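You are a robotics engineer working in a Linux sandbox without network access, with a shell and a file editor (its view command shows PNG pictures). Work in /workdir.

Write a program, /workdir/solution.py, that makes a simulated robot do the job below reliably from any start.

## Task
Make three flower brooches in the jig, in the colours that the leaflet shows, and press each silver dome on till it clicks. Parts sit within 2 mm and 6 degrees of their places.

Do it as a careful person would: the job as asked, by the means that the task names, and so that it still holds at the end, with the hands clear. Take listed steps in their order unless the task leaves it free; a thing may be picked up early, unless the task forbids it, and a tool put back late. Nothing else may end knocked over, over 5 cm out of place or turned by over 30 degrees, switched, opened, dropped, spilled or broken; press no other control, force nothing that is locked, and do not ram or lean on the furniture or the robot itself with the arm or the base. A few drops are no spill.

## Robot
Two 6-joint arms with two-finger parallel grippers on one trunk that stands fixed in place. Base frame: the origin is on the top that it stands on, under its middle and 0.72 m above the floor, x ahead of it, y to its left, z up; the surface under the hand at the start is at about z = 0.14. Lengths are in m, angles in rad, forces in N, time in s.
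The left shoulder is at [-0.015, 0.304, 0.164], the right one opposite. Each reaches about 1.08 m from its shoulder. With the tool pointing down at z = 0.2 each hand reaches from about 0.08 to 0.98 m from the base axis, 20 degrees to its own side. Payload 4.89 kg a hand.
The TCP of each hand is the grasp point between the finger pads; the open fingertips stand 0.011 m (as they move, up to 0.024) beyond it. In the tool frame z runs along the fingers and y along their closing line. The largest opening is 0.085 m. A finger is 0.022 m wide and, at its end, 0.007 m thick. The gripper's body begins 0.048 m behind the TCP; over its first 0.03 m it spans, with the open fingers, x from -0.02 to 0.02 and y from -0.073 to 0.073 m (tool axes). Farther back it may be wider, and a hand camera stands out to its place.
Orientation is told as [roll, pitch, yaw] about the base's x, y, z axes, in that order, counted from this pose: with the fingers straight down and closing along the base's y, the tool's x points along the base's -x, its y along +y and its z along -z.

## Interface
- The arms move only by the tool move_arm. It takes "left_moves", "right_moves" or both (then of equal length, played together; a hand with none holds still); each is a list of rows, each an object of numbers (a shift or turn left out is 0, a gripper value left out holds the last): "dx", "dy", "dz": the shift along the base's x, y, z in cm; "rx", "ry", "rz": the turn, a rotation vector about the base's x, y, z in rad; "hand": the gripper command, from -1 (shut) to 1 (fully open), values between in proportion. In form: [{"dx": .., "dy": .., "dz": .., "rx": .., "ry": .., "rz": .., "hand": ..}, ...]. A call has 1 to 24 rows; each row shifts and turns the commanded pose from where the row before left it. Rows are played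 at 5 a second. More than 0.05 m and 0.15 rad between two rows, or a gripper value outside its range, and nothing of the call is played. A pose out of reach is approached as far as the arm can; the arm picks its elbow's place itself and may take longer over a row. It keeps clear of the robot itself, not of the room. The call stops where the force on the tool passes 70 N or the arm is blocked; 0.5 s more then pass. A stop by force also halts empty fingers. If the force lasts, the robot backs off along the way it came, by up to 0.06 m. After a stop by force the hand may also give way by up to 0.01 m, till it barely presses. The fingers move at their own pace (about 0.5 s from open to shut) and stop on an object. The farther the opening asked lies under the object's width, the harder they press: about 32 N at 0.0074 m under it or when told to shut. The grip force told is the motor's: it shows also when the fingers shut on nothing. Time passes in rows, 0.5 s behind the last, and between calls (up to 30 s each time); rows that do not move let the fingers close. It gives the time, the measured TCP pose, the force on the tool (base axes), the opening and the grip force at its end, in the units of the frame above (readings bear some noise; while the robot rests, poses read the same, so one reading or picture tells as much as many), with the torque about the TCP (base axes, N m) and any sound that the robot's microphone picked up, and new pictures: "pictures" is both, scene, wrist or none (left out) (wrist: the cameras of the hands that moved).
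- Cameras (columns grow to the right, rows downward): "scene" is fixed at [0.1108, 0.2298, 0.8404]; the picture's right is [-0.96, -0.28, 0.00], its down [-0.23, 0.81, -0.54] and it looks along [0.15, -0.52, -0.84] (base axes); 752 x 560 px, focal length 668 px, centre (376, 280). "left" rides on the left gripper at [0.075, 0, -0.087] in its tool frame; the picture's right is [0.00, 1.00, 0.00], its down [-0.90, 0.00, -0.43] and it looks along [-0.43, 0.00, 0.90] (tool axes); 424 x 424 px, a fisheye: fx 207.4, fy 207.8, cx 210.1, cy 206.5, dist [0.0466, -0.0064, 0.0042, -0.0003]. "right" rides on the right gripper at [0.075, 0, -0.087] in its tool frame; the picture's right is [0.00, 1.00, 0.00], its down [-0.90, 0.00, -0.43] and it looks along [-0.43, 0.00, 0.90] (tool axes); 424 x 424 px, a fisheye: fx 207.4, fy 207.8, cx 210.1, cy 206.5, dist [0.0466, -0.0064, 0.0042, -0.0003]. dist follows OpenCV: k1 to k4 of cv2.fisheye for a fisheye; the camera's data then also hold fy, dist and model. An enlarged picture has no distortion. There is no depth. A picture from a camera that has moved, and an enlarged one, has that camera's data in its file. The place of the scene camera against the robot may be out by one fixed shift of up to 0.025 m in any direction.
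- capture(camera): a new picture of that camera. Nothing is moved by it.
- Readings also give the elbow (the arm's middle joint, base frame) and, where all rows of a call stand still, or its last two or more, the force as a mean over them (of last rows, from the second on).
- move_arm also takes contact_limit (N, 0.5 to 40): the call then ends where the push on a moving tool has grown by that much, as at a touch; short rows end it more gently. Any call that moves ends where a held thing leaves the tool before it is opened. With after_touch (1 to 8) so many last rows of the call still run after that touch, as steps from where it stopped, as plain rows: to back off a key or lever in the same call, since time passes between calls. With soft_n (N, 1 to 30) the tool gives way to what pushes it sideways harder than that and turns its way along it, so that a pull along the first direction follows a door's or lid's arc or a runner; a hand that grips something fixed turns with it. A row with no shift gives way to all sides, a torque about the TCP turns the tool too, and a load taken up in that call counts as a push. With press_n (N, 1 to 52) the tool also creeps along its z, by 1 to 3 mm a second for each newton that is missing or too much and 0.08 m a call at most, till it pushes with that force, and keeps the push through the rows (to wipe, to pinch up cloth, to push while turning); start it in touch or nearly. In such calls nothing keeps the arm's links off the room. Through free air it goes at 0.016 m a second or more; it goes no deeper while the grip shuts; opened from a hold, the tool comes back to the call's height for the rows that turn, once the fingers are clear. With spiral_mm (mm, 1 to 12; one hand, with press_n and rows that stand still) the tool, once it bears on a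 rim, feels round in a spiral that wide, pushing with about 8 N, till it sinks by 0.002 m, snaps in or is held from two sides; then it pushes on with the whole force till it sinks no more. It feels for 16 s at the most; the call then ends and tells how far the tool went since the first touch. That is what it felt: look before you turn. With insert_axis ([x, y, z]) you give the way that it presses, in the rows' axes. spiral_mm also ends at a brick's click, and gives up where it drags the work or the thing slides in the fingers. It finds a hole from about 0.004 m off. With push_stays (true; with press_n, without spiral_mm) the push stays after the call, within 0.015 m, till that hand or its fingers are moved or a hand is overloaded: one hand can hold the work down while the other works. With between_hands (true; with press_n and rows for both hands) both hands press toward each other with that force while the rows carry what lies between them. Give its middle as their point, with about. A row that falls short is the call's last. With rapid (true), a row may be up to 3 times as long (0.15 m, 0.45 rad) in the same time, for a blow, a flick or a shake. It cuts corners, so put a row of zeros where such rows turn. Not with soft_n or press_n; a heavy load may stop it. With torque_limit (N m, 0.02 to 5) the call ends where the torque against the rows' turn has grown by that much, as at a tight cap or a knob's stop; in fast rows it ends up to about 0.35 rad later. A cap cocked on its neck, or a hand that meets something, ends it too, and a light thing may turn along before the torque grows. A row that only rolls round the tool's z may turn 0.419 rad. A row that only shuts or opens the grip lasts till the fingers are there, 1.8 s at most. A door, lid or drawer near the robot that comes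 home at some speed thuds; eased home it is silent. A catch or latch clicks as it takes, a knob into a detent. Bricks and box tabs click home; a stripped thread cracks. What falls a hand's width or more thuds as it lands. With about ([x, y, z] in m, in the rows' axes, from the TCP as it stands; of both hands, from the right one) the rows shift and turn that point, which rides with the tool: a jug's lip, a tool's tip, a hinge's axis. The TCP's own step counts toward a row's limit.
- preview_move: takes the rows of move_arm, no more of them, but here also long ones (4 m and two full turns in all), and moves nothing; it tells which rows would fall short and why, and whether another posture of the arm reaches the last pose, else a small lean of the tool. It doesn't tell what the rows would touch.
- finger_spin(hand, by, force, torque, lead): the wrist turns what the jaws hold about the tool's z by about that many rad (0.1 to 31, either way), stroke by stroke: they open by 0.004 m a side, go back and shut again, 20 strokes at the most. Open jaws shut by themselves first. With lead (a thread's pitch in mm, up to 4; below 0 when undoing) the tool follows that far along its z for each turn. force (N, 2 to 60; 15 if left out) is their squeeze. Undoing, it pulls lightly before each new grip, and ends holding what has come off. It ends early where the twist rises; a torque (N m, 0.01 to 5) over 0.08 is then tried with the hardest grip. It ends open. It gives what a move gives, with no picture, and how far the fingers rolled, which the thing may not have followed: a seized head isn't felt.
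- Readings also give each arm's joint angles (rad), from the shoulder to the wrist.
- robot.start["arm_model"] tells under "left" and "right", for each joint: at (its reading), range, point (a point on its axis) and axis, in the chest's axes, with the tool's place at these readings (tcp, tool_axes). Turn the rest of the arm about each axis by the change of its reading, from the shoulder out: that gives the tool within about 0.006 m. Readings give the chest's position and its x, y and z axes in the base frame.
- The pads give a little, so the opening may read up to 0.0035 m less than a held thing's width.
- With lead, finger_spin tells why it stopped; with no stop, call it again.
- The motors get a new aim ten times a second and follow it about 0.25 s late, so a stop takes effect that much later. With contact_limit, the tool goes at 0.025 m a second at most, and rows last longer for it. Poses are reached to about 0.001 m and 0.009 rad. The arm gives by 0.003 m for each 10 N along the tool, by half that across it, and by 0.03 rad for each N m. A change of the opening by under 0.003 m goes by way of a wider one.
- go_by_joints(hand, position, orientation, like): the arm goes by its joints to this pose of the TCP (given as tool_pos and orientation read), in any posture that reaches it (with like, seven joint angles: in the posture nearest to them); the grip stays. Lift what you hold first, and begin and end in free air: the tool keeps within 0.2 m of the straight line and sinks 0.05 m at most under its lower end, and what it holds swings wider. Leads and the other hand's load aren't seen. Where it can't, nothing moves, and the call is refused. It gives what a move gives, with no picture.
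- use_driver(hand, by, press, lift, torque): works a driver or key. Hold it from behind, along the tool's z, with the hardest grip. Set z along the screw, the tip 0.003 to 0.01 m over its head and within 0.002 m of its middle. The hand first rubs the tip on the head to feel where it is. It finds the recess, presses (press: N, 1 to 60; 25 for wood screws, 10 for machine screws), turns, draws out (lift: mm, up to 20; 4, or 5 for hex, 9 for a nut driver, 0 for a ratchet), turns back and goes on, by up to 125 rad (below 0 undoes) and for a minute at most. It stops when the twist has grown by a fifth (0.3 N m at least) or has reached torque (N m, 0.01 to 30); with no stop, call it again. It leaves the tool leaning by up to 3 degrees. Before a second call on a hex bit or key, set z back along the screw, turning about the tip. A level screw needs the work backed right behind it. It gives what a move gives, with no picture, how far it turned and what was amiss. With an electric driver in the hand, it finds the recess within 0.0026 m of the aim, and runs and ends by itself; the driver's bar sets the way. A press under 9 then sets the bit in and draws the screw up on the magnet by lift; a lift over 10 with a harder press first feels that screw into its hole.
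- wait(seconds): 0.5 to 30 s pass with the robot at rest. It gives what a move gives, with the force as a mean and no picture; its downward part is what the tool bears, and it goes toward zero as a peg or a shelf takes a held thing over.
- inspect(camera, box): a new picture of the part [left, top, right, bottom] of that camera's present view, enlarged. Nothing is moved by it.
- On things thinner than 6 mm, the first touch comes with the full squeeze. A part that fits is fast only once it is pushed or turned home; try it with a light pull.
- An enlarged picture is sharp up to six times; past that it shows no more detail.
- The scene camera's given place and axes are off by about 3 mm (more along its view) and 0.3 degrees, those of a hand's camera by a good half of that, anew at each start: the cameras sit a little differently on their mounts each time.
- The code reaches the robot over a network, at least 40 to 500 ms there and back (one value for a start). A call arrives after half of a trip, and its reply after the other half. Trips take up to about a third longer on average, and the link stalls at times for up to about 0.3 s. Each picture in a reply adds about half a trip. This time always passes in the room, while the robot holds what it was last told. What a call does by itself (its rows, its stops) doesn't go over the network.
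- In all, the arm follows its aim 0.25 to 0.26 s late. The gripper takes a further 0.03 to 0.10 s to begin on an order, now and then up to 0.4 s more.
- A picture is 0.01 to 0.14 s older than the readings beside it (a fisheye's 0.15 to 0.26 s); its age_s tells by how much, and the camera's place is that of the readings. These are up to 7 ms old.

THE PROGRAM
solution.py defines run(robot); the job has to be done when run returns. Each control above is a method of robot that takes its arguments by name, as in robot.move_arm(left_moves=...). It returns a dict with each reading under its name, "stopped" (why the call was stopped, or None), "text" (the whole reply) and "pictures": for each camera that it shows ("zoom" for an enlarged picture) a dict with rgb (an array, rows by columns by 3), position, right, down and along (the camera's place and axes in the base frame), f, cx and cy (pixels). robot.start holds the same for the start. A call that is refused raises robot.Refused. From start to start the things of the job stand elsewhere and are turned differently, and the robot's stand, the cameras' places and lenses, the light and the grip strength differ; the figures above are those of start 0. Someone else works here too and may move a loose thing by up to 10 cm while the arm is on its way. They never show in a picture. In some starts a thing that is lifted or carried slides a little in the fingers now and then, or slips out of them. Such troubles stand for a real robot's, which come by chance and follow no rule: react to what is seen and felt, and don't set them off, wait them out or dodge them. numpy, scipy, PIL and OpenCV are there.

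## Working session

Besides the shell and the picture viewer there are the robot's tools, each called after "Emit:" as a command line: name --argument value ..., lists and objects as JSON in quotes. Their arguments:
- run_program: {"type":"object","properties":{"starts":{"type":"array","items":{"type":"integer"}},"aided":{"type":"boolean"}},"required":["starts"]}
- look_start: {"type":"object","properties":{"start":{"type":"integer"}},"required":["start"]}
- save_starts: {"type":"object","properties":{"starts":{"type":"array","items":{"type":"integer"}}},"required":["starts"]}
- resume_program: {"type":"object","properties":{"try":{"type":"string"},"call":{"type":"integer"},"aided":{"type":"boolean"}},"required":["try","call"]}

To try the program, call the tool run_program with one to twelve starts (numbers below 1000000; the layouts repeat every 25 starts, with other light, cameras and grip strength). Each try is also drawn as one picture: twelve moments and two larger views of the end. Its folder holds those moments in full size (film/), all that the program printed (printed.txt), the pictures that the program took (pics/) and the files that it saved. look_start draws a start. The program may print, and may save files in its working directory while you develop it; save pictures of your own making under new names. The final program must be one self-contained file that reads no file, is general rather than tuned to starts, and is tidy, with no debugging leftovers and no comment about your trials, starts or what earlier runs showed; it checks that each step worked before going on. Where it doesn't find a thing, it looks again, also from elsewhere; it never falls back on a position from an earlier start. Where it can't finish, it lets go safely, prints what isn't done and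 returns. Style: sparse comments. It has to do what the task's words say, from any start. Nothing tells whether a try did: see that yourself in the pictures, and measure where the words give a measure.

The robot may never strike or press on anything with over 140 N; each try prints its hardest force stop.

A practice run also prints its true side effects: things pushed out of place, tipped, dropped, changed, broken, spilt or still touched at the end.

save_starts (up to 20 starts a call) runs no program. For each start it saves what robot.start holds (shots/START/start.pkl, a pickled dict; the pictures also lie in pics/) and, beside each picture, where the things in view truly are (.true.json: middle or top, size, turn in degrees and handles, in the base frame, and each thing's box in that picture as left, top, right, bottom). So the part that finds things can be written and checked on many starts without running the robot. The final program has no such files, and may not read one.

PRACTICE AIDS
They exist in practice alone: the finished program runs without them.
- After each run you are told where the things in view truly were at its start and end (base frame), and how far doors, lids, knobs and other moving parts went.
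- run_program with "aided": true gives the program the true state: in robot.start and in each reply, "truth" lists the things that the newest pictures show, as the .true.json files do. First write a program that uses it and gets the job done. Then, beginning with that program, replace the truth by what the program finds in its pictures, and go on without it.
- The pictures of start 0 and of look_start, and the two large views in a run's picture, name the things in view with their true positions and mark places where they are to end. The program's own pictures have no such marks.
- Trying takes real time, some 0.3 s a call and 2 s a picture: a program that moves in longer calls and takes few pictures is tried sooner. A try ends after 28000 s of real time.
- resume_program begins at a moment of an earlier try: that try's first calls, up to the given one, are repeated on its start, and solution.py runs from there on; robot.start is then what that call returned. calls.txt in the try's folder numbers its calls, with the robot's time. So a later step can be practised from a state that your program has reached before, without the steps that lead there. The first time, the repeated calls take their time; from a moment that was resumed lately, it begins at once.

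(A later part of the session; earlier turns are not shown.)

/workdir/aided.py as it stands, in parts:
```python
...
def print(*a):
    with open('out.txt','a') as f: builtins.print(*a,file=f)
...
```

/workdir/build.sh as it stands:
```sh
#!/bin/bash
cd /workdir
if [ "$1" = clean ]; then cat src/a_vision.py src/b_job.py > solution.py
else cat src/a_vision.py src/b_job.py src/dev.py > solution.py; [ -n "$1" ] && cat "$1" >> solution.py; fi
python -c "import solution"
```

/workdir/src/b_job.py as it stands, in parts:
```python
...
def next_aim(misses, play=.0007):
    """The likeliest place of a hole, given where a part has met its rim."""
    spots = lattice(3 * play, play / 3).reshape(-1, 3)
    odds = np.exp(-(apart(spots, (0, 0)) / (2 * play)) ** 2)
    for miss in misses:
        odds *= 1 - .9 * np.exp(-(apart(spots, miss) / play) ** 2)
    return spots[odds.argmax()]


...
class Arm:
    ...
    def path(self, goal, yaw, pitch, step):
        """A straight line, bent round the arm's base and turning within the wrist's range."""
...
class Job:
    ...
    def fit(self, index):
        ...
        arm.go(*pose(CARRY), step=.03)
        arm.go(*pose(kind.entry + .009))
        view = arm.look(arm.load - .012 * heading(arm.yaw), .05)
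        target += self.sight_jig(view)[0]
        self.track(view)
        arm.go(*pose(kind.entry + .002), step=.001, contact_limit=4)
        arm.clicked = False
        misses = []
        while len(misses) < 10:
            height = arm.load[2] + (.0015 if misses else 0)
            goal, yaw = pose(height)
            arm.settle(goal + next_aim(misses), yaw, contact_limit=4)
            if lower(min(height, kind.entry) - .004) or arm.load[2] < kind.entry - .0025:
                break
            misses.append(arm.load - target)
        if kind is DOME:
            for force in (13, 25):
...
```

View /workdir/runs/023_start624/film.png

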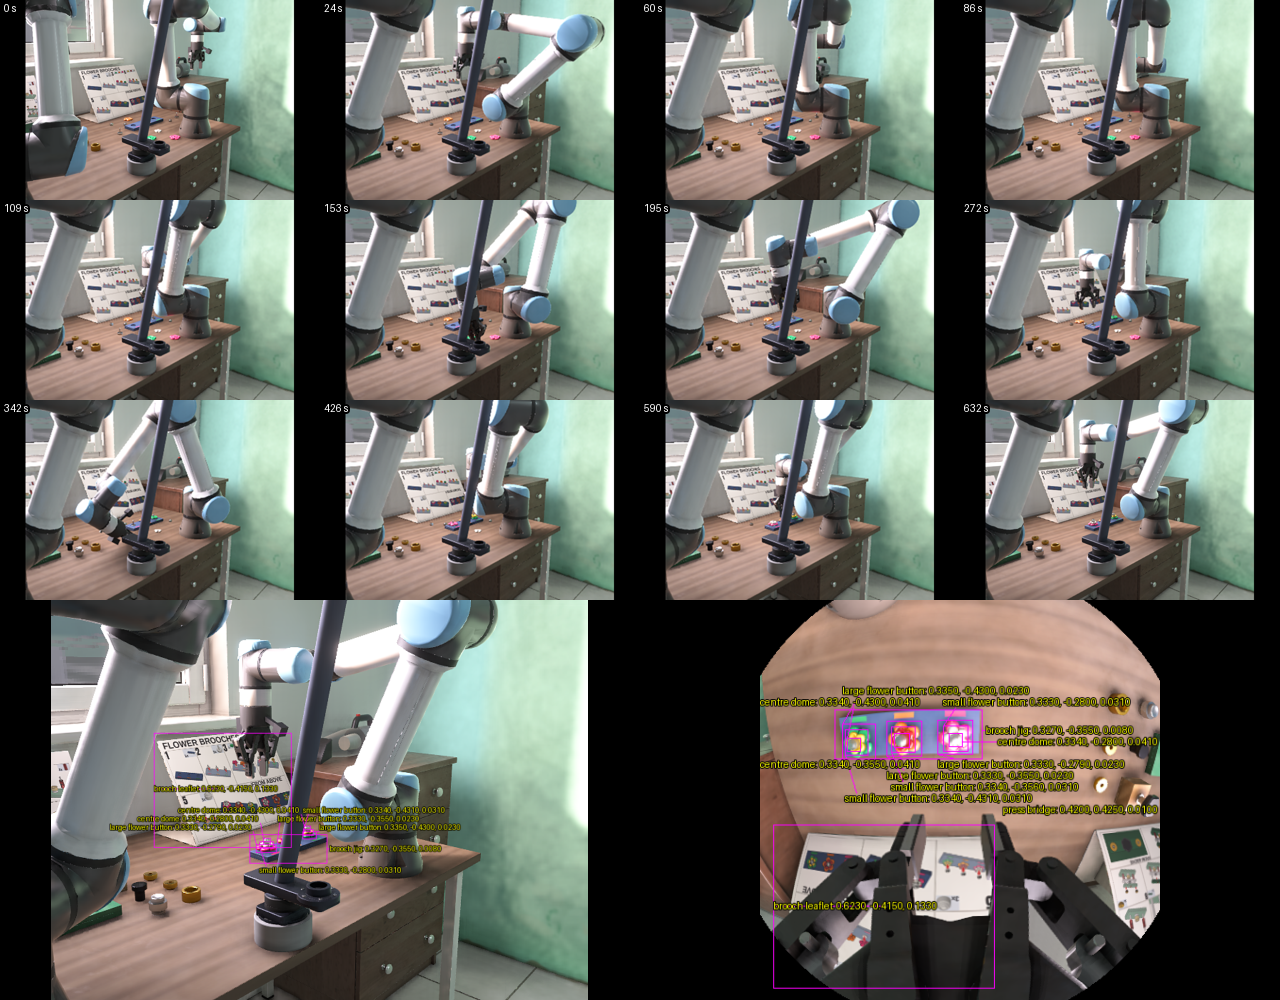

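```bash
cd /workdir; grep -v "  id " runs/023_start52/out.txt | sed -n '/===== back 2/,/===== large flower 0/p' | cut -c1-150; grep -v "  id " runs/022_start28/out.txt | sed -n '/===== large flower 2/,/> fit/p' | cut -c1-150 | head -30
```

```text
 165.8 c158 > add ===== back 2
 165.8 c158 > pick_up ('back', '', [165.3, -132.8, 0.0], 'd0.306')
 169.7 c162   fit pick_up #59 back  s0.60 at [165.8, -133.9, 0.0] d [0.5, -1.1, 0.0] 
 169.7 c162 > seize (70, 0, [165.8, -133.9, 35.1], 'crowd 0.00')
 177.8 c169   fit seize #60 back  s0.37 at [165.0, -134.2, 0.0] d [-0.8, -0.3, 0.0] 
 177.8 c169 < seize (True, [166.2, -133.6, 36.0], 0.0062, [0.3, 0.0, 36.0])
 179.2 c170 > fit 
 182.6 c173   jig [0.5, 1.0] s0.56
 184.9 c175     ! <genexpr> [333.8, -277.5, 51.8] [-0.2, -0.2, -0.6] 0.0062 []
 187.2 c177     ! <genexpr> [335.3, -278.2, 51.6] [0.2, -0.7, 0.6] 0.0062 []
 190.3 c180     ! <genexpr> [334.2, -277.4, 51.9] [0.0, -0.7, 1.3] 0.0062 []
 192.6 c182     ! <genexpr> [334.2, -278.5, 51.8] [0.6, 0.8, 0.9] 0.0062 []
 195.7 c185     ! <genexpr> [335.1, -276.9, 52.0] [0.0, -0.2, 0.6] 0.0062 []
 198.8 c188     ! <genexpr> [333.7, -276.4, 51.9] [0.0, 0.5, 0.6] 0.0062 []
 201.1 c190     ! <genexpr> [334.0, -278.1, 51.8] [0.0, 0.3, 0.4] 0.0062 []
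 203.2 c192     ! <genexpr> [333.2, -278.4, 51.7] [0.1, 0.5, 0.6] 0.0062 []
 208.0 c197     ! <genexpr> [334.7, -276.1, 51.9] [0.6, 0.2, -0.6] 0.0062 []
 213.3 c203     ! <genexpr> [333.6, -277.6, 51.8] [0.1, -0.4, 0.7] 0.0062 []
 215.0 c204     ! <genexpr> [333.8, -277.3, 51.8] [1.1, -0.1, -0.1] 0.0062 []
 217.3 c205 < fit FAIL
 217.3 c205 > set_down 
 221.7 c208     ! <genexpr> [331.3, -171.2, 35.9] [0.3, -0.2, -0.6] 0.0062 []
 224.5 c208   let go at [330.8, -171.5, -0.1] [0.3, -0.2, -0.6]
 228.7 c212   jig [0.2, 0.3] s0.82
 228.7 c212 > add ===== back 2
 228.7 c212 > pick_up ('back', '', [330.8, -171.5, -0.0], 'd0.368')
 231.8 c216   fit pick_up #63 back  s0.61 at [328.6, -171.3, 0.0] d [-2.2, 0.2, 0.0] 
 231.8 c216 > seize (43, 0, [328.6, -171.3, 35.1], 'crowd 0.00')
 238.8 c222   fit seize #64 back  s0.40 at [327.4, -169.9, 0.0] d [-1.2, 1.4, 0.0] 
 238.8 c222 < seize (True, [328.5, -171.5, 34.6], 0.006, [-0.3, 0.0, 34.6])
 240.2 c223 > fit 
 243.0 c226   jig [0.0, 0.1] s0.57
 248.0 c231     ! <genexpr> [332.6, -277.5, 50.6] [0.1, 0.5, 0.6] 0.006 []
 255.4 c238     ! <genexpr> [334.0, -279.3, 44.8] [0.0, 0.2, 1.1] 0.006 []
 257.6 c240     ! go [333.8, -279.3, 45.1] [0.9, -0.6, -0.4] 0.006 []
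 258.8 c240   let go at [334.0, -279.4, 10.5] [0.9, -0.6, -0.4]
 259.8 c241 > sits 
 261.8 c244   jig [0.2, 0.8] s0.78
 261.8 c244   fit sits #66 back  s0.67 at [332.9, -277.3, 10.0] d [-0.8, 0.6, 0.0] 
 261.8 c244 > add ===== large flower 0
 292.7 c213 > add ===== large flower 2
 292.7 c213 > pick_up ('large flower', 'pink', [298.2, -71.4, 0.0], 'd0.422')
 302.8 c218   fit pick_up #76 large flower pink s0.78 at [296.9, -70.6, 0.0] d [-1.3, 0.8, 0.0] yaw -1.0
 302.8 c218 > seize (431, 0, [298.3, -71.1, 22.0], 'crowd 0.00')
 311.8 c223 < seize (False, [298.8, -71.1, 22.4], 0.0651, '')
 314.8 c224 < pick_up FAIL
 314.8 c224 > add ===== large flower 2
 314.8 c224 > pick_up ('large flower', 'pink', [296.9, -70.6, 0.0], 'd0.422')
 322.6 c229   fit pick_up #77 large flower orange s0.07 at [303.6, -78.1, 0.0] d [6.7, -7.5, 0.0] yaw -19.0
 324.9 c230 > scan ([296.9, -70.6], 0.2)
 328.8 c236 < pick_up FAIL
 328.8 c236 > add ===== large flower 2
 328.8 c236 > pick_up ('large flower', 'pink', [229.7, -47.0, 0.0], 'd0.410')
 341.5 c241   fit pick_up #83 large flower pink s0.85 at [229.3, -46.8, 0.0] d [-0.4, 0.2, 0.0] yaw -1.0
 341.5 c241 > seize (89, 25, [229.2, -51.2, 24.4], 'crowd 0.60')
 351.4 c248   fit seize #84 large flower pink s0.76 at [228.6, -46.8, 0.0] d [-0.7, 0.0, 0.0] yaw -1.0
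 351.4 c248 < seize (True, [229.3, -51.4, 24.4], 0.0503, [-14.5, 1.0, 20.2])
 353.3 c249 > set_down 
 357.6 c252     ! <genexpr> [182.1, -125.1, 24.8] [-0.5, -0.8, 1.0] 0.0503 []
 360.3 c252   let go at [181.5, -120.4, 0.4] [-0.5, -0.8, 1.0]
 362.9 c254 > add ===== large flower 2
 362.9 c254 > pick_up ('large flower', 'pink', [181.5, -120.4, 0.0], 'd0.323')
 366.6 c258   fit pick_up #85 large flower pink s0.78 at [181.0, -120.4, 0.0] d [-0.5, 0.0, 0.0] yaw -5.0
 366.6 c258 > seize (427, 0, [182.4, -121.0, 22.0], 'crowd 0.00')
 374.7 c263   fit seize #86 large flower pink s0.72 at [180.5, -120.1, 0.0] d [-0.5, 0.3, 0.0] yaw -5.4
 374.7 c263 < seize (True, [182.1, -121.4, 22.5], 0.0478, [-0.6, 2.0, 22.5])
 376.7 c264 > fit 
```

```bash
cd /workdir; for d in runs/02[23]*; do echo $d $(grep "< find_jig" $d/out.txt | cut -c26-130); grep -v "  id " $d/out.txt | awk '/===== /{k=$(NF-1)" "$NF} /> fit/{n=0;f=1} f&&/ ! /{n++} /< fit|let go at/{ if(f) printf "%s:%d ", substr(k,1,1) substr(k,length(k)), n; f=0} END{print ""}'; done; grep -v "  id " runs/023_start52/out.txt | grep -E "=====|let go|fit sits|  jig" | cut -c14-120 | head -40
```

```text
runs/022_start28 ue, [325.8, -355.2, 0.0], np.float64(-0.0002), [0.2, -0.2, -0.8, 0.3, -0.0, 0.4], ['b', 'b', 'b', 'd', 'd
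b0:1 b1:1 b2:1 f0:1 f1:1 f2:1 f0:1 f1:1 f2:1 d0:1 d1:1 d2:1 
runs/023_start105 ue, [326.5, -254.2, 0.0], np.float64(0.0012), [0.1, 0.5, -0.5, -5.5, 0.3, -0.6], ['b', 'b', 'b', 'd', 'd'
b0:3 b1:1 b2:1 f0:1 f1:1 f2:1 f0:1 f1:1 f2:1 d0:1 d1:1 d2:1 
runs/023_start208 ue, [326.3, -254.0, 0.0], np.float64(-0.0035), [-0.2, -0.0, -2.5, 1.7, 0.2, -0.2], ['b', 'b', 'b', 'd', '
b0:2 b1:1 b2:1 f0:1 f1:1 f2:2 f0:0 f1:1 f2:1 d0:1 d1:1 d2:1 
runs/023_start311 ue, [327.8, -354.2, 0.0], np.float64(-0.0051), [0.4, -0.6, -3.0, 5.9, 5.1, 2.7], ['b', 'b', 'b', 'd', 'd'
b0:4 b1:1 b2:1 f0:1 f1:1 f2:1 f0:1 f1:1 f2:1 d0:1 d1:1 d2:1 
runs/023_start413 ue, [328.0, -255.2, 0.0], np.float64(-0.0007), [0.3, 0.6, -0.7, -2.5, 1.3, 0.6], ['b', 'b', 'b', 'd', 'd'
b0:1 b1:1 b2:3 f0:1 f1:1 f2:1 f0:1 f1:1 f2:1 d0:1 d1:1 d2:1 
runs/023_start516 ue, [325.4, -255.4, 0.0], np.float64(0.0007), [0.7, 0.0, 1.0, -3.1, 3.8, 0.9], ['b', 'b', 'b', 'd', 'd',
b0:1 b1:1 b2:1 f0:1 f1:1 f2:1 f0:1 f1:1 f2:1 d0:1 d1:1 d2:1 
runs/023_start52 ue, [326.4, -353.7, 0.0], np.float64(-0.0014), [0.2, -0.5, -0.7, -2.7, -3.3, -1.9], ['b', 'b', 'b', 'd',
b0:9 b1:3 b2:11 b2:3 f0:1 f1:0 f2:1 f0:2 f1:1 f2:1 d0:1 d1:1 d2:1 
runs/023_start624 ue, [325.6, -354.3, 0.0], np.float64(-0.0009), [2.0, -0.7, 2.6, -3.9, 9.3, 3.6], ['b', 'b', 'b', 'd', 'd'
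b0:2 b1:1 b2:1 f0:1 f1:1 f2:1 f0:1 f1:1 f2:1 d0:1 d1:1 d2:1 
runs/023_start731 ue, [327.6, -255.7, 0.0], np.float64(0.0006), [0.7, -0.1, -1.1, 1.6, 2.1, 0.6], ['b', 'b', 'b', 'd', 'd',
b0:3 b1:1 b2:11 f0:1 f1:1 f2:1 f0:1 f1:1 f2:1 d0:1 d1:1 d2:1 
add ===== back 0
jig [0.9, -0.1] s0.60
 let go at [334.4, -429.1, 10.4] [1.7, -0.5, -0.6]
 jig [-0.4, 0.8] s0.79
 fit sits #52 back  s0.69 at [332.2, -427.3, 10.0] d [-0.7, 0.6, 0.0] 
 add ===== back 1
 let go at [238.2, -168.6, 0.1] [-0.9, -0.1, 0.5]
 add ===== back 1
 jig [-0.1, 0.5] s0.56
 let go at [333.5, -354.4, 10.2] [0.3, -1.2, -0.5]
 jig [0.4, 0.8] s0.78
 fit sits #58 back  s0.69 at [333.2, -352.9, 10.0] d [-0.6, 0.0, 0.0] 
 add ===== back 2
 jig [0.5, 1.0] s0.56
 let go at [330.8, -171.5, -0.1] [0.3, -0.2, -0.6]
 jig [0.2, 0.3] s0.82
 add ===== back 2
 jig [0.0, 0.1] s0.57
 let go at [334.0, -279.4, 10.5] [0.9, -0.6, -0.4]
 jig [0.2, 0.8] s0.78
 fit sits #66 back  s0.67 at [332.9, -277.3, 10.0] d [-0.8, 0.6, 0.0] 
 add ===== large flower 0
 let go at [190.7, -158.7, -0.1] [0.2, 0.0, 0.5]
 add ===== large flower 0
 jig [-0.2, -0.2] s0.44
 let go at [332.3, -429.1, 18.1] [0.9, 0.2, 1.5]
 jig [-0.6, 0.5] s0.66
 fit sits #72 large flower green s0.74 at [332.2, -429.1, 18.5] d [-0.5, -0.9, 0.0] yaw -1.0
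 fit sits #72 large flower green s0.74 at [332.2, -429.1, 18.5] d [-0.5, -0.9, 0.0] yaw -1.0
 add ===== large flower 1
 jig [0.1, 0.3] s0.45
 let go at [333.5, -353.6, 16.4] [-0.2, 2.2, 3.4]
 jig [-0.4, 0.6] s0.68
 fit sits #76 large flower orange s0.74 at [332.6, -353.5, 18.5] d [-0.4, -0.4, 0.0] yaw -0.4
 fit sits #76 large flower orange s0.74 at [332.6, -353.5, 18.5] d [-0.4, -0.4, 0.0] yaw -0.4
 add ===== large flower 2
 jig [0.4, 0.9] s0.48
 let go at [334.0, -277.8, 18.3] [-0.1, 0.7, 0.2]
 jig [0.2, 0.7] s0.62
 fit sits #80 large flower pink s0.76 at [333.6, -277.7, 18.5] d [-0.1, 0.3, 0.0] yaw 0.0
```

```bash
cd /workdir; grep -v "  id " runs/023_start731/out.txt | sed -n '/===== back 2/,/===== large flower 0/p' | cut -c1-120 | tail -24; python - <<'E'
import sys; sys.path.insert(0,'/tmp'); from sol import *
m=[]
for i in range(22):
    a=next_aim(m); m.append(a); print(np.round(a[:2]*1000,1),end=' ')
E
```

```text
 199.2 c149 > add ===== back 2
 199.2 c149 > pick_up ('back', '', [129.7, -118.6, -0.0], 'd0.309')
 202.2 c153   fit pick_up #59 back  s0.63 at [130.1, -118.7, 0.0] d [0.4, -0.1, 0.0] 
 202.2 c153 > seize (77, 0, [130.1, -118.7, 35.1], 'crowd 0.00')
 210.6 c159   fit seize #60 back  s0.36 at [131.3, -118.9, 0.0] d [1.2, -0.2, 0.0] 
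 210.6 c159 < seize (True, [130.4, -118.7, 35.1], 0.0059, [0.2, 0.0, 35.1])
 212.4 c160 > fit 
 216.4 c163   jig [0.6, -0.2] s0.57
 221.5 c167     ! <genexpr> [335.2, -180.9, 50.3] [-0.2, 0.5, 0.6] 0.0059 []
 224.6 c169     ! <genexpr> [336.4, -181.9, 50.8] [0.7, 0.0, 0.7] 0.0059 []
 228.2 c172     ! <genexpr> [335.6, -180.8, 50.6] [-0.4, -0.6, -0.7] 0.0059 []
 231.1 c174     ! <genexpr> [334.9, -181.5, 50.3] [-0.9, 0.7, 0.2] 0.0059 []
 233.9 c176     ! <genexpr> [334.2, -180.1, 49.5] [-0.3, -0.2, 0.6] 0.0059 []
 236.8 c178     ! go [336.5, -180.2, 50.7] [0.5, 0.6, 0.1] 0.0059 []
 238.1 c179     ! <genexpr> [336.7, -180.2, 50.7] [-0.5, 0.0, 0.2] 0.0059 []
 240.5 c181     ! <genexpr> [336.7, -180.2, 50.9] [1.2, 0.5, 0.3] 0.0059 []
 244.9 c185     ! <genexpr> [335.5, -180.1, 50.6] [-0.8, 0.6, 0.7] 0.0059 []
 247.6 c187     ! <genexpr> [335.5, -182.1, 50.7] [0.0, 1.1, -0.1] 0.0059 []
 256.1 c194     ! <genexpr> [333.9, -180.9, 44.7] [-0.5, -1.1, 0.1] 0.0059 []
 258.8 c195   let go at [333.7, -180.9, 10.7] [0.8, 0.3, -0.6]
 260.0 c196 > sits 
 262.6 c199   jig [0.4, 0.0] s0.81
 262.6 c199   fit sits #62 back  s0.70 at [335.1, -181.3, 10.0] d [0.1, -0.6, 0.0] 
 262.6 c199 > add ===== large flower 0
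[0. 0.] [-0.7 -0.5] [0.7 0.5] [ 0.7 -0.7] [-0.7  0.7] [-0.2 -1.2] [0.2 1.2] [-1.4  0. ] [1.4 0. ] [-0.7  1.4] [ 0.7 -1.4] [-1.2 -1.2] [1.2 1.2] [-1.6  0.7] [ 1.6 -0.7] [ 0.  -0.5] [0.2 1.9] [-0.2 -1.9] [-0.2  0.5] [1.9 0.7] [-1.9 -0.7] [0.7 0. ] 
```

```bash
cd /workdir; sed -i 's/while len(misses) < 10:/while len(misses) < 18:/; s/spots = lattice(3 \* play, play \/ 3)/spots = lattice(4 * play, play \/ 3)/' src/b_job.py; grep -n "len(misses) <\|lattice(4 \* play" src/b_job.py; (echo 'SEED=2; MODES=[0,1,2,2,3,3,4,4]; DROP=("back","dome")'; cat src/drop.py) > /tmp/x.py; ./build.sh /tmp/x.py
```

```text
39:    spots = lattice(4 * play, play / 3).reshape(-1, 3)
603:        while len(misses) < 18:
```

Emit:
run_program --starts '[2,15,21,7]'

```text
start 2: the program ran to its end; ended at 4165 s after 1894 calls; force stops 0; side effects: none; picture: runs/024_start2/film.png
truly, at the start (base frame, m): brooch back middle [0.312, -0.144, 0.016], turned -31.0 degrees; large flower button middle [0.416, -0.221, 0.004], turned 19.0 degrees; small flower button middle [0.17, -0.387, 0.004], turned 4.0 degrees; brooch back middle [0.166, -0.136, 0.016], turned 177.0 degrees; large flower button middle [0.445, -0.107, 0.004], turned -178.0 degrees; small flower button middle [0.327, -0.555, 0.004], turned -176.0 degrees; brooch back middle [0.141, -0.184, 0.016], turned -36.0 degrees; large flower button middle [0.139, -0.311, 0.004], turned 70.0 degrees; small flower button middle [0.209, -0.577, 0.004], turned -176.0 degrees; centre dome middle [0.423, -0.353, 0.006], turned -156.0 degrees; centre dome middle [0.476, -0.19, 0.006], turned -73.0 degrees; centre dome middle [0.217, -0.49, 0.006], turned -13.0 degrees; press spindle middle [0.425, 0.095, 0.044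], turned 180.0 degrees; thumb nut middle [0.41, 0.0, 0.008], turned 180.0 degrees; thumb nut middle [0.335, 0.0, 0.008], turned 180.0 degrees; spindle block middle [0.425, 0.095, 0.02], turned -90.0 degrees
truly, at the end (base frame, m): brooch back middle [0.335, -0.436, 0.026], turned -79.0 degrees; large flower button middle [0.335, -0.284, 0.023], turned -18.0 degrees; small flower button middle [0.334, -0.284, 0.031], turned -18.0 degrees; brooch back middle [0.334, -0.284, 0.026], turned 34.0 degrees; large flower button middle [0.333, -0.36, 0.023], turned -161.0 degrees; small flower button middle [0.333, -0.359, 0.031], turned -161.0 degrees; brooch back middle [0.334, -0.36, 0.026], turned 35.0 degrees; large flower button middle [0.335, -0.435, 0.023], turned 53.0 degrees; small flower button middle [0.335, -0.437, 0.031], turned -91.0 degrees; centre dome middle [0.335, -0.436, 0.041], turned -146.0 degrees; centre dome middle [0.334, -0.36, 0.041], turned 165.0 degrees; centre dome middle [0.475, -0.599, 0.009], turned 83.0 degrees; brooch jig middle [0.328, -0.36, 0.008], turned -90.0 degrees; press bridge middle [0.42, 0.425, 0.01], turned -90.0 degrees; ram plate middle [0.335, 0.425, 0.006], turned -90.0 degrees; die spring middle [0.25, 0.45, 0.026], turned -90.0 degrees
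truly, parts that move: top chest drawer slides from 0 (shut) to 313 (open) mm: 0 at the start, 0 to 0 on the way, 0 at the end
Brooch 3 is not done: its dome could not be fitted.
calls 1894 pics 612 cpu 1738 layers [4, 4, 3]

start 15: the program ran to its end; ended at 964 s after 657 calls; force stops 0; side effects: none; picture: runs/024_start15/film.png
truly, at the start (base frame, m): brooch back middle [0.191, -0.27, 0.016], turned 140.0 degrees; large flower button middle [0.445, -0.054, 0.004], turned -49.0 degrees; small flower button middle [0.438, -0.473, 0.004], turned 83.0 degrees; brooch back middle [0.41, -0.316, 0.016], turned 83.0 degrees; large flower button middle [0.46, -0.247, 0.004], turned 43.0 degrees; small flower button middle [0.381, -0.513, 0.004], turned -78.0 degrees; brooch back middle [0.186, -0.174, 0.016], turned 94.0 degrees; large flower button middle [0.262, -0.095, 0.004], turned -108.0 degrees; small flower button middle [0.292, -0.442, 0.004], turned -126.0 degrees; centre dome middle [0.261, -0.213, 0.006], turned -148.0 degrees; centre dome middle [0.324, 0.028, 0.006], turned -34.0 degrees; centre dome middle [0.434, -0.369, 0.006], turned 8.0 degrees; brooch leaflet middle [0.616, -0.257, 0.133], turned -91.0 degrees; thumb nut middle [0.41, 0.1, 0.008], turned 180.0 degrees; brooch jig middle [0.327, -0.255, 0.008], turned -90.0 degrees; press spindle middle [0.425, 0.195, 0.044], turned 180.0 degrees
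truly, at the end (base frame, m): brooch back middle [0.334, -0.18, 0.026], turned 39.0 degrees; large flower button middle [0.335, -0.181, 0.023], turned -90.0 degrees; small flower button middle [0.334, -0.179, 0.031], turned 126.0 degrees; brooch back middle [0.334, -0.33, 0.026], turned 65.0 degrees; large flower button middle [0.334, -0.253, 0.023], turned 54.0 degrees; small flower button middle [0.334, -0.255, 0.031], turned -19.0 degrees; brooch back middle [0.333, -0.255, 0.026], turned 14.0 degrees; large flower button middle [0.334, -0.33, 0.023], turned -163.0 degrees; small flower button middle [0.334, -0.33, 0.031], turned -163.0 degrees; centre dome middle [0.333, -0.255, 0.041], turned -153.0 degrees; centre dome middle [0.334, -0.18, 0.041], turned -163.0 degrees; centre dome middle [0.334, -0.33, 0.041], turned 0.0 degrees; brooch jig middle [0.327, -0.255, 0.008], turned -90.0 degrees; brooch leaflet middle [0.616, -0.257, 0.133], turned -91.0 degrees; press bridge middle [0.42, 0.525, 0.01], turned -90.0 degrees; ram plate middle [0.335, 0.525, 0.006], turned -90.0 degrees
calls 657 pics 170 cpu 194 layers [4, 4, 4]

start 21: the program ran to its end; ended at 7835 s after 2975 calls; force stops 4, the hardest at 70 N; side effects: none; picture: runs/024_start21/film.png
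truly, at the start (base frame, m): brooch back middle [0.4, -0.287, 0.016], turned -148.0 degrees; large flower button middle [0.372, -0.095, 0.004], turned -147.0 degrees; small flower button middle [0.236, -0.389, 0.004], turned -107.0 degrees; brooch back middle [0.456, -0.382, 0.016], turned -51.0 degrees; large flower button middle [0.442, -0.191, 0.004], turned -130.0 degrees; small flower button middle [0.134, -0.21, 0.004], turned 103.0 degrees; brooch back middle [0.245, -0.328, 0.016], turned 111.0 degrees; large flower button middle [0.247, -0.069, 0.004], turned 75.0 degrees; small flower button middle [0.33, -0.45, 0.004], turned 23.0 degrees; centre dome middle [0.468, -0.267, 0.006], turned 18.0 degrees; centre dome middle [0.097, -0.314, 0.006], turned 44.0 degrees; centre dome middle [0.343, -0.513, 0.006], turned -95.0 degrees; top chest drawer middle [0.473, -0.87, 0.014], slid to 0.0 (shut 0.0, open 0.313); thumb nut middle [0.41, 0.1, 0.008], turned 180.0 degrees; thumb nut middle [0.335, 0.1, 0.008], turned 180.0 degrees; press spindle middle [0.425, 0.195, 0.044], turned 180.0 degrees
truly, at the end (base frame, m): brooch back middle [0.337, -0.34, 0.026], turned -169.0 degrees; large flower button middle [0.341, -0.19, 0.023], turned -166.0 degrees; small flower button middle [0.341, -0.19, 0.031], turned -166.0 degrees; brooch back middle [0.342, -0.19, 0.026], turned -58.0 degrees; large flower button middle [0.34, -0.264, 0.023], turned -157.0 degrees; small flower button middle [0.341, -0.263, 0.031], turned 59.0 degrees; brooch back middle [0.34, -0.264, 0.026], turned 77.0 degrees; large flower button middle [0.337, -0.34, 0.023], turned -19.0 degrees; small flower button middle [0.337, -0.339, 0.031], turned 53.0 degrees; centre dome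 middle [0.342, -0.19, 0.041], turned 103.0 degrees; centre dome middle [0.272, -0.223, 0.006], turned 30.0 degrees; centre dome middle [0.225, -0.16, 0.007], turned 22.0 degrees; brooch jig middle [0.332, -0.264, 0.008], turned -92.0 degrees; brooch leaflet middle [0.614, -0.277, 0.133], turned -92.0 degrees; press bridge middle [0.42, 0.525, 0.01], turned -90.0 degrees; ram plate middle [0.335, 0.525, 0.006], turned -90.0 degrees
truly, parts that move: top chest drawer slides from 0 (shut) to 313 (open) mm: 0 at the start, 0 to 0 on the way, 0 at the end
Brooch 2 is not done: its dome could not be fitted.
Brooch 1 is not done: its dome could not be fitted.
calls 2975 pics 1135 cpu 4688 layers [3, 3, 4]

start 7: the program ran to its end; ended at 1924 s after 1026 calls; force stops 0; side effects: none; picture: runs/024_start7/film.png
truly, at the start (base frame, m): brooch back middle [0.465, -0.331, 0.016], turned 87.0 degrees; large flower button middle [0.259, -0.014, 0.004], turned -139.0 degrees; small flower button middle [0.235, -0.397, 0.004], turned 38.0 degrees; brooch back middle [0.196, -0.286, 0.016], turned -4.0 degrees; large flower button middle [0.064, -0.121, 0.004], turned -60.0 degrees; small flower button middle [0.462, -0.233, 0.004], turned -93.0 degrees; brooch back middle [0.471, -0.387, 0.016], turned -58.0 degrees; large flower button middle [0.269, 0.073, 0.004], turned 49.0 degrees; small flower button middle [0.195, -0.209, 0.004], turned 11.0 degrees; centre dome middle [0.257, -0.233, 0.006], turned -41.0 degrees; centre dome middle [0.42, -0.162, 0.006], turned 155.0 degrees; centre dome middle [0.332, -0.055, 0.006], turned 63.0 degrees; hand vacuum middle [0.63, -0.819, 0.216], turned -86.0 degrees; top chest drawer middle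 [0.473, -0.82, 0.014], slid to 0.0 (shut 0.0, open 0.313); brooch leaflet middle [0.616, -0.141, 0.133], turned -92.0 degrees; thumb nut middle [0.41, 0.15, 0.008], turned -180.0 degrees
truly, at the end (base frame, m): brooch back middle [0.334, -0.131, 0.026], turned 9.0 degrees; large flower button middle [0.333, -0.13, 0.023], turned 123.0 degrees; small flower button middle [0.334, -0.13, 0.031], turned 51.0 degrees; brooch back middle [0.333, -0.205, 0.026], turned -12.0 degrees; large flower button middle [0.333, -0.205, 0.023], turned -163.0 degrees; small flower button middle [0.334, -0.206, 0.031], turned -91.0 degrees; brooch back middle [0.335, -0.281, 0.026], turned -59.0 degrees; large flower button middle [0.336, -0.282, 0.023], turned -18.0 degrees; small flower button middle [0.335, -0.281, 0.031], turned -18.0 degrees; centre dome middle [0.335, -0.281, 0.041], turned -15.0 degrees; centre dome middle [0.333, -0.205, 0.041], turned 107.0 degrees; centre dome middle [0.334, -0.131, 0.041], turned -105.0 degrees; brooch jig middle [0.327, -0.205, 0.008], turned -90.0 degrees; brooch leaflet middle [0.618, -0.14, 0.133], turned -92.0 degrees; press base middle [0.335, 0.375, 0.068], turned -90.0 degrees; press leaflet middle [0.619, 0.395, 0.133], turned -90.0 degrees
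truly, parts that move: top chest drawer slides from 0 (shut) to 313 (open) mm: 0 at the start, 0 to 0 on the way, 0 at the end
calls 1026 pics 310 cpu 863 layers [4, 4, 4]
```

```bash
cd /workdir; d=runs/024_start21; grep -v "  id " $d/out.txt | sed -n '/===== dome 0/,$p' | grep -E "fallen #|> find_fallen|DROP|LOST|BLOCK|not done|> add|> seize|< seize|FAIL|passed|follow|set_down|let go" | cut -c8-150 | awk '/fallen #/{ match($0,/s0\.[0-9]+|s-0\.[0-9]+/); s=substr($0,RSTART+1,RLENGTH-1)+0; if (s<.33) {low++; next}} {if(low){printf "   (%d low)", low; low=0}; print}' | head -120
```

```text
c456 > add ===== dome 0
c461 > seize (21, 0, [468.4, -266.5, 25.9], 'crowd 3.53')
c466 < seize (True, [468.4, -266.3, 26.3], 0.0175, [-0.0, 0.0, 26.3])
c470   DROP mode 0 [333.7, -331.3, 81.6] #127
c472 < fit LOST [333.7, -331.3, 81.7]
c476 < sits FAIL
c476 > find_fallen ('dome', '', [333.7, -331.3])
c484   fallen #130 dome  s0.42 [340.9, -262.1, 1.2] tilt 1 toward 175
c488   fallen #132 dome  s0.40 [338.9, -322.7, 19.9] tilt 42 toward -101
c492   fallen #134 dome  s0.42 [340.9, -195.6, 4.5] tilt 53 toward 104
c496   fallen #136 dome  s0.38 [356.0, -260.2, 22.9] tilt 89 toward 173
c500   fallen #138 dome  s0.64 [381.7, -264.5, -1.4] tilt 5 toward 153
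c500 > add ===== dome 0
c504 > seize (-4, 0, [380.7, -263.9, 25.9], 'crowd 0.42')
c509 < seize (True, [381.0, -263.9, 26.1], 0.0178, [0.9, 0.0, 26.1])
c519   let go at [334.7, -329.6, 33.6] [-0.2, -0.3, -0.6]
c523 > add ===== dome 1
c528 > seize (51, 45, [103.3, -307.0, 26.6], 'crowd 0.27')
c533 < seize (True, [103.2, -306.8, 27.1], 0.0171, [-12.2, 0.0, 26.2])
c534 > set_down 
c537   let go at [170.9, -150.0, -0.3] [-1.1, 0.5, 0.7]
c539 > add ===== dome 1
c543 > seize (68, 0, [171.9, -150.7, 25.9], 'crowd 0.00')
c548 < seize (True, [172.3, -150.3, 25.6], 0.0177, [0.6, 0.0, 25.6])
c551   DROP mode 2 [336.2, -254.7, 79.2] #148
c553 < fit LOST [336.2, -254.7, 79.2]
c557 < sits FAIL
c557 > find_fallen ('dome', '', [336.2, -254.7])
c565   fallen #151 dome  s0.42 [341.9, -195.0, 3.4] tilt 52 toward 104
c569   fallen #153 dome  s0.39 [339.9, -318.7, 28.4] tilt 45 toward -108
c573   fallen #155 dome  s0.38 [345.6, -238.1, 23.7] tilt 38 toward -115
c577   fallen #157 dome  s0.37 [322.7, -313.3, 20.4] tilt 34 toward -46
c581   fallen #159 dome  s0.51 [305.7, -154.8, 15.8] tilt 98 toward -180
c581 > add ===== dome 1
c584 > seize (157, 25, [299.8, -154.2, 34.7], 'crowd 0.96')
c588     ! _play2 [298.3, -153.2, 42.6] [-0.5, 0.2, -0.7] 0.0086 ['stops so far: 1, the hardest at 70 N', 'stopped in row 1 (right hand): the f
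c588 < seize BLOCKED [298.3, -153.2, 42.6]
c588 < pick_up BLOCKED [298.3, -153.2, 42.6]
c588 < add BLOCKED [298.3, -153.2, 42.6]
c590 > add ===== dome 1
c593 > seize (157, 25, [299.8, -154.2, 34.7], 'crowd 0.96')
c598 < seize (False, [297.0, -152.9, 42.5], 0.0333, '')
c599 > find_fallen ('dome', '', [305.7, -154.8])
c606   fallen #162 dome  s0.35 [322.3, -239.0, 19.4] tilt 59 toward -48
c610   fallen #164 dome  s0.38 [324.8, -164.8, 17.5] tilt 32 toward -55
c614   fallen #166 dome  s0.49 [306.5, -155.5, 14.1] tilt 98 toward 180
c614 < pick_up FAIL
c614 > add ===== dome 1
c617 > seize (157, 45, [293.6, -151.9, 31.3], 'crowd 0.86')
c622 < seize (False, [287.7, -147.5, 39.7], 0.0343, '')
c623 > find_fallen ('dome', '', [306.5, -155.5])
c630   fallen #169 dome  s0.34 [330.2, -169.8, 23.7] tilt 115 toward 119
c634   fallen #171 dome  s0.33 [328.5, -247.5, 22.5] tilt 118 toward 125
c638   fallen #173 dome  s0.50 [307.1, -156.9, 14.8] tilt 98 toward -180
c638 < pick_up FAIL
c638 > add ===== dome 1
c641 > seize (-23, 15, [300.7, -156.1, 33.3], 'crowd 1.25')
c646 < seize (False, [302.3, -156.7, 41.2], 0.0336, '')
c647 > find_fallen ('dome', '', [307.1, -156.9])
c654   fallen #176 dome  s0.35 [329.2, -246.6, 20.7] tilt 117 toward 125
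c658   fallen #178 dome  s0.38 [330.3, -169.4, 23.5] tilt 118 toward 122
c662   fallen #180 dome  s0.40 [348.0, -162.9, 23.0] tilt 40 toward -118
c666   fallen #182 dome  s0.50 [307.4, -156.5, 14.5] tilt 98 toward 180
c666 < pick_up FAIL
c666 > add ===== dome 1
c669 > seize (147, 35, [298.4, -153.5, 32.9], 'crowd 0.22')
c674 < seize (False, [294.8, -149.9, 41.0], 0.0343, '')
c675 > find_fallen ('dome', '', [307.4, -156.5])
c683   fallen #185 dome  s0.36 [323.7, -242.9, 18.7] tilt 53 toward -35
c687   fallen #187 dome  s0.37 [329.5, -171.5, 24.2] tilt 119 toward 124
c691   fallen #189 dome  s0.50 [308.1, -157.5, 14.5] tilt 98 toward 180
c691 < pick_up FAIL
c691 > add ===== dome 1
c694 > seize (157, 45, [295.2, -153.8, 31.7], 'crowd 1.07')
c699 < seize (False, [290.4, -149.4, 39.9], 0.0345, '')
c700 > find_fallen ('dome', '', [308.1, -157.5])
c707   fallen #192 dome  s0.33 [323.9, -243.4, 19.6] tilt 53 toward -35
c711   fallen #194 dome  s0.37 [326.0, -167.5, 18.0] tilt 36 toward -47
c715   fallen #196 dome  s0.49 [309.2, -158.2, 13.8] tilt 98 toward 179
c715 < pick_up FAIL
c715 > add ===== dome 1
c718 > seize (146, 35, [300.2, -155.1, 32.2], 'crowd 0.47')
c723 < seize (False, [296.3, -151.5, 41.0], 0.0341, '')
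c724 > find_fallen ('dome', '', [309.2, -158.2])
c732   fallen #199 dome  s0.38 [324.8, -244.5, 21.1] tilt 44 toward -42
c736   fallen #201 dome  s0.39 [327.2, -167.3, 17.3] tilt 36 toward -62
c740   fallen #203 dome  s0.52 [309.6, -159.5, 15.0] tilt 99 toward 179
c740 < pick_up FAIL
c740 > add ===== dome 1
c743 > seize (146, 15, [306.8, -160.6, 33.4], 'crowd 2.00')
c747     ! _play2 [304.9, -161.0, 40.9] [-1.4, -0.9, 0.1] 0.0233 ['stops so far: 2, the hardest at 70 N', 'stopped in row 1 (right hand): the f
c747 < seize BLOCKED [304.9, -161.0, 40.9]
c747 < pick_up BLOCKED [304.9, -161.0, 40.9]
c747 < add BLOCKED [304.9, -161.0, 40.9]
c749 > add ===== dome 1
c752 > seize (146, 15, [306.8, -160.6, 33.4], 'crowd 2.00')
c756     ! _play2 [304.7, -159.4, 42.3] [-0.4, -0.1, 2.1] 0.0142 ['stops so far: 3, the hardest at 70 N', 'stopped in row 1 (right hand): the f
c756 < seize BLOCKED [304.7, -159.4, 42.3]
c756 < pick_up BLOCKED [304.7, -159.4, 42.3]
c756 < add BLOCKED [304.7, -159.4, 42.3]
c758 > add ===== dome 1
c761 > seize (146, 15, [306.8, -160.6, 33.4], 'crowd 2.00')
c766 < seize (False, [305.3, -159.6, 42.3], 0.0338, '')
c767 > find_fallen ('dome', '', [309.6, -159.5])
c774   fallen #206 dome  s0.35 [329.7, -250.3, 20.8] tilt 118 toward 125
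c778   fallen #208 dome  s0.36 [331.0, -174.2, 25.0] tilt 118 toward 123
c782   fallen #210 dome  s0.40 [348.4, -168.0, 23.8] tilt 39 toward -120
c786   fallen #212 dome  s0.50 [309.4, -159.6, 14.5] tilt 98 toward 180
c786 < pick_up FAIL
c786 > add ===== dome 1
c789 > seize (-24, 15, [303.0, -158.8, 33.0], 'crowd 1.69')
c791 < seize (False, [305.1, -159.6, 41.1], 0.0342, '')
c792 > find_fallen ('dome', '', [309.4, -159.6])
c799   fallen #215 dome  s0.34 [329.8, -249.8, 22.5] tilt 118 toward 126
c803   fallen #217 dome  s0.36 [331.0, -174.4, 22.8] tilt 119 toward 122
c807   fallen #219 dome  s0.35 [347.9, -166.8, 25.6] tilt 39 toward -118
c811   fallen #221 dome  s0.48 [309.4, -159.6, 15.1] tilt 98 toward -180
c815   fallen #223 dome  s0.65 [274.3, -222.4, -2.8] tilt 4 toward -174
c815 < pick_up FAIL
c815 > add ===== dome 1
```

```bash
cd /workdir; f(){ grep -v "  id " $1/out.txt | awk -v c=$2 '{n=substr($2,2)+0} n>=c' | grep -E "fallen #|DROP|LOST|add BLOCK|not done|> add|> seize|< seize|passed|follow|set_down|let go|> scan" | cut -c8-110 | awk '/fallen #/{ match($0,/s0\.[0-9]+|s-0\.[0-9]+/); s=substr($0,RSTART+1,RLENGTH-1)+0; if (s<.43) {next}} {print}'; }; f runs/024_start21 815 | head -64; echo; grep -n DROP runs/024_start2/out.txt | tail -1;  f runs/024_start2 640 | head -60
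```

```text
c815   fallen #223 dome  s0.65 [274.3, -222.4, -2.8] tilt 4 toward -174
c815 > add ===== dome 1
c820 > seize (-68, 0, [343.7, -512.2, 25.9], 'crowd 0.65')
c825 < seize (True, [343.3, -512.2, 26.1], 0.0177, [-0.5, 0.0, 26.1])
c906   let go at [333.1, -255.4, 33.9] [0.4, 0.2, -0.2]
c918   fallen #230 dome  s0.44 [345.1, -198.0, 1.2] tilt 40 toward 117
c934   fallen #238 dome  s0.45 [309.4, -159.4, 13.9] tilt 98 toward 180
c938   fallen #240 dome  s0.45 [341.4, -279.1, 15.9] tilt 41 toward 102
c942   fallen #242 dome  s0.50 [307.3, -359.9, 14.6] tilt 97 toward 179
c942 > add ===== dome 1
c945 > seize (24, 15, [300.9, -360.6, 33.1], 'crowd 1.36')
c950 < seize (False, [302.9, -360.0, 42.0], 0.0346, '')
c958   fallen #245 dome  s0.44 [339.9, -278.8, 18.1] tilt 37 toward 97
c962   fallen #247 dome  s0.49 [307.2, -359.6, 14.8] tilt 98 toward 179
c962 > add ===== dome 1
c965 > seize (24, 15, [300.9, -360.4, 33.3], 'crowd 1.35')
c970 < seize (False, [303.1, -358.8, 42.0], 0.0336, '')
c978   fallen #250 dome  s0.44 [340.5, -278.9, 18.3] tilt 38 toward 102
c986   fallen #254 dome  s0.50 [307.2, -359.7, 15.1] tilt 98 toward 180
c986 > add ===== dome 1
c989 > seize (14, 25, [304.3, -359.2, 34.0], 'crowd 3.15')
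c994 < seize (False, [308.2, -358.4, 41.6], 0.0344, '')
c1006   fallen #259 dome  s0.52 [307.3, -359.8, 15.3] tilt 98 toward 179
c1006 > add ===== dome 1
c1009 > seize (24, 15, [300.9, -360.5, 33.8], 'crowd 1.36')
c1014 < seize (False, [301.8, -360.7, 41.1], 0.034, '')
c1022   fallen #262 dome  s0.44 [341.0, -278.8, 16.4] tilt 38 toward 102
c1026   fallen #264 dome  s0.52 [307.2, -359.6, 15.5] tilt 98 toward 179
c1026 > add ===== dome 1
c1029 > seize (24, 35, [307.8, -357.2, 33.9], 'crowd 1.12')
c1034 < seize (False, [311.6, -356.3, 41.4], 0.0346, '')
c1046   fallen #269 dome  s0.50 [307.3, -359.6, 14.7] tilt 98 toward 179
c1046 > add ===== dome 1
c1049 > seize (14, 25, [304.4, -359.2, 33.6], 'crowd 3.20')
c1054 < seize (False, [308.0, -359.8, 41.5], 0.0339, '')
c1074   fallen #278 dome  s0.51 [307.1, -360.3, 15.3] tilt 97 toward 179
c1074 > add ===== dome 2
c1077 > seize (24, 15, [300.8, -361.1, 33.8], 'crowd 1.34')
c1082 < seize (False, [302.9, -361.2, 42.1], 0.0343, '')
c1098   fallen #285 dome  s0.49 [307.3, -359.7, 14.4] tilt 97 toward 179
c1130 > add ===== dome 2
c1133 > seize (24, 35, [307.9, -357.5, 32.9], 'crowd 1.15')
c1138 < seize (False, [312.3, -355.3, 42.1], 0.0335, '')
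c1146   fallen #304 dome  s0.44 [340.8, -278.9, 17.8] tilt 39 toward 102
c1150   fallen #306 dome  s0.47 [307.5, -359.3, 13.3] tilt 97 toward 179
c1190 > add ===== dome 2
c1190 > scan ([80.0, -100.0], 0.27)
c1193 > scan ([300.0, -400.0], 0.27)
c1195 > scan ([320.0, -650.0], 0.27)
c1198 > scan ([500.0, -400.0], 0.27)
c1205 > scan ([500.0, -120.0], 0.27)
c1210 > scan ([320.0, 100.0], 0.27)
c1219 > scan ([300.0, -140.0], 0.27)
c1221 > scan ([430.0, -250.0], 0.27)
c1228 > scan ([430.0, 20.0], 0.27)
c1236 > scan ([160.0, 0.0], 0.27)
c1241 > scan ([160.0, -270.0], 0.27)
c1243 > scan ([170.0, -550.0], 0.27)
c1249 > scan ([430.0, -520.0], 0.27)
c1272   fallen #385 dome  s0.49 [309.4, -159.5, 15.6] tilt 98 toward 179
c1275 > seize (156, 25, [303.5, -158.8, 34.4], 'crowd 1.12')
c1280 < seize (False, [299.8, -157.9, 42.3], 0.034, '')
c1300   fallen #394 dome  s0.49 [309.8, -159.8, 14.9] tilt 98 toward -180
c1308   fallen #398 dome  s0.49 [318.6, -190.8, 19.0] tilt 43 toward 7

437:1424.4 c819   DROP mode 3 [339.6, -379.8, 77.0] #214
c641 > seize (346, 0, [325.8, -555.4, 23.9], 'crowd 0.00')
c650 < seize (True, [325.7, -555.3, 24.4], 0.0332, [0.4, 1.3, 24.4])
c660   let go at [332.0, -353.9, 27.1] [0.5, -1.0, -0.1]
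c664 > add ===== small flower 2
c668 > seize (40, 45, [172.6, -382.7, 24.9], 'crowd 0.00')
c674 < seize (True, [172.2, -382.1, 24.3], 0.0348, [-12.9, 0.8, 21.5])
c675 > set_down 
c678   let go at [242.4, -190.0, -0.0] [-0.2, -0.5, 0.3]
c680 > add ===== small flower 2
c684 > seize (411, 0, [243.2, -190.0, 23.9], 'crowd 0.00')
c689 < seize (True, [243.9, -190.0, 24.5], 0.0334, [1.3, 1.8, 24.5])
c698   let go at [332.5, -280.3, 27.5] [0.3, 0.6, 0.8]
c702 > add ===== dome 0
c707 > seize (-10, 0, [421.2, -352.1, 25.9], 'crowd 0.00')
c714 < seize (True, [421.1, -352.4, 26.3], 0.0175, [-0.0, 0.0, 26.3])
c718   DROP mode 4 [333.8, -429.1, 80.5] #194
c720 < fit LOST [333.8, -429.1, 80.5]
c732   fallen #197 dome  s0.44 [335.0, -369.5, 2.9] tilt 43 toward 78
c736   fallen #199 dome  s0.50 [303.8, -455.4, 16.3] tilt 98 toward 179
c736 > add ===== dome 0
c739 > seize (22, 15, [297.4, -456.1, 34.8], 'crowd 1.20')
c744 < seize (False, [298.2, -455.2, 41.2], 0.034, '')
c752   fallen #202 dome  s0.61 [378.8, -441.5, -1.3] tilt 1 toward 171
c752 > add ===== dome 0
c756 > seize (-4, 0, [377.8, -441.9, 25.9], 'crowd 0.33')
c762 < seize (True, [377.5, -442.4, 26.2], 0.0174, [-0.1, 0.0, 26.2])
c775   let go at [331.6, -429.9, 33.9] [-0.2, 0.7, -0.9]
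c781 > seize (5, 0, [332.2, -430.8, 50.7], 'crowd 0.00')
c786 < seize (True, [332.6, -430.4, 51.4], 0.0332, [0.8, 1.5, 24.6])
c787   let go at [331.6, -429.7, 26.5] [0.4, 1.6, 6.4]
c791 > add ===== dome 1
c795 > seize (-4, 25, [218.1, -490.5, 28.3], 'crowd 0.00')
c800 < seize (True, [217.4, -490.6, 28.7], 0.0172, [-10.8, 0.0, 26.6])
c801 > set_down 
c804   let go at [329.5, -541.6, -0.2] [-0.4, 0.3, -0.1]
c806 > add ===== dome 1
c810 > seize (-24, 0, [329.4, -541.0, 25.9], 'crowd 0.00')
c816 < seize (True, [328.6, -541.3, 25.6], 0.0171, [-0.3, 0.0, 25.6])
c819   DROP mode 3 [339.6, -379.8, 77.0] #214
c821 < fit LOST [339.6, -379.8, 77.0]
c833   fallen #217 dome  s0.63 [365.1, -474.4, 11.9] tilt 163 toward 100
c833 > add ===== dome 1
c836 > seize (-60, 0, [364.8, -473.2, 25.1], 'crowd 0.00')
c843 < seize (True, [364.6, -473.7, 25.5], 0.0182, [-0.8, 0.0, 13.6])
c844 > set_down 
c847   let go at [330.6, -540.1, 14.5] [-0.9, -0.6, 0.7]
c857   fallen #221 dome  s0.68 [320.9, -536.6, 12.4] tilt 179 toward -16
c857 > add ===== dome 1
c860 > seize (-4, 52, [332.6, -537.4, 24.5], 'crowd 0.00')
c869 < seize (True, [333.0, -536.8, 24.3], 0.0175, [-1.9, 0.0, 16.9])
c870 > set_down 
c873   let go at [468.1, -599.7, 14.1] [-0.9, -0.3, 0.7]
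c883   fallen #225 dome  s0.75 [487.9, -604.5, 13.0] tilt 178 toward -1
c883 > add ===== dome 1
c887 > seize (27, 15, [486.2, -605.4, 27.6], 'crowd 0.97')
c892 < seize (True, [486.4, -605.7, 27.8], 0.0175, [-5.7, 0.0, 13.8])
c893 > set_down 
c896   let go at [470.3, -601.4, 19.0] [-0.2, 0.0, 0.6]
c906   fallen #229 dome  s0.60 [481.1, -589.8, 11.8] tilt 136 toward -74
c906 > add ===== dome 1
```

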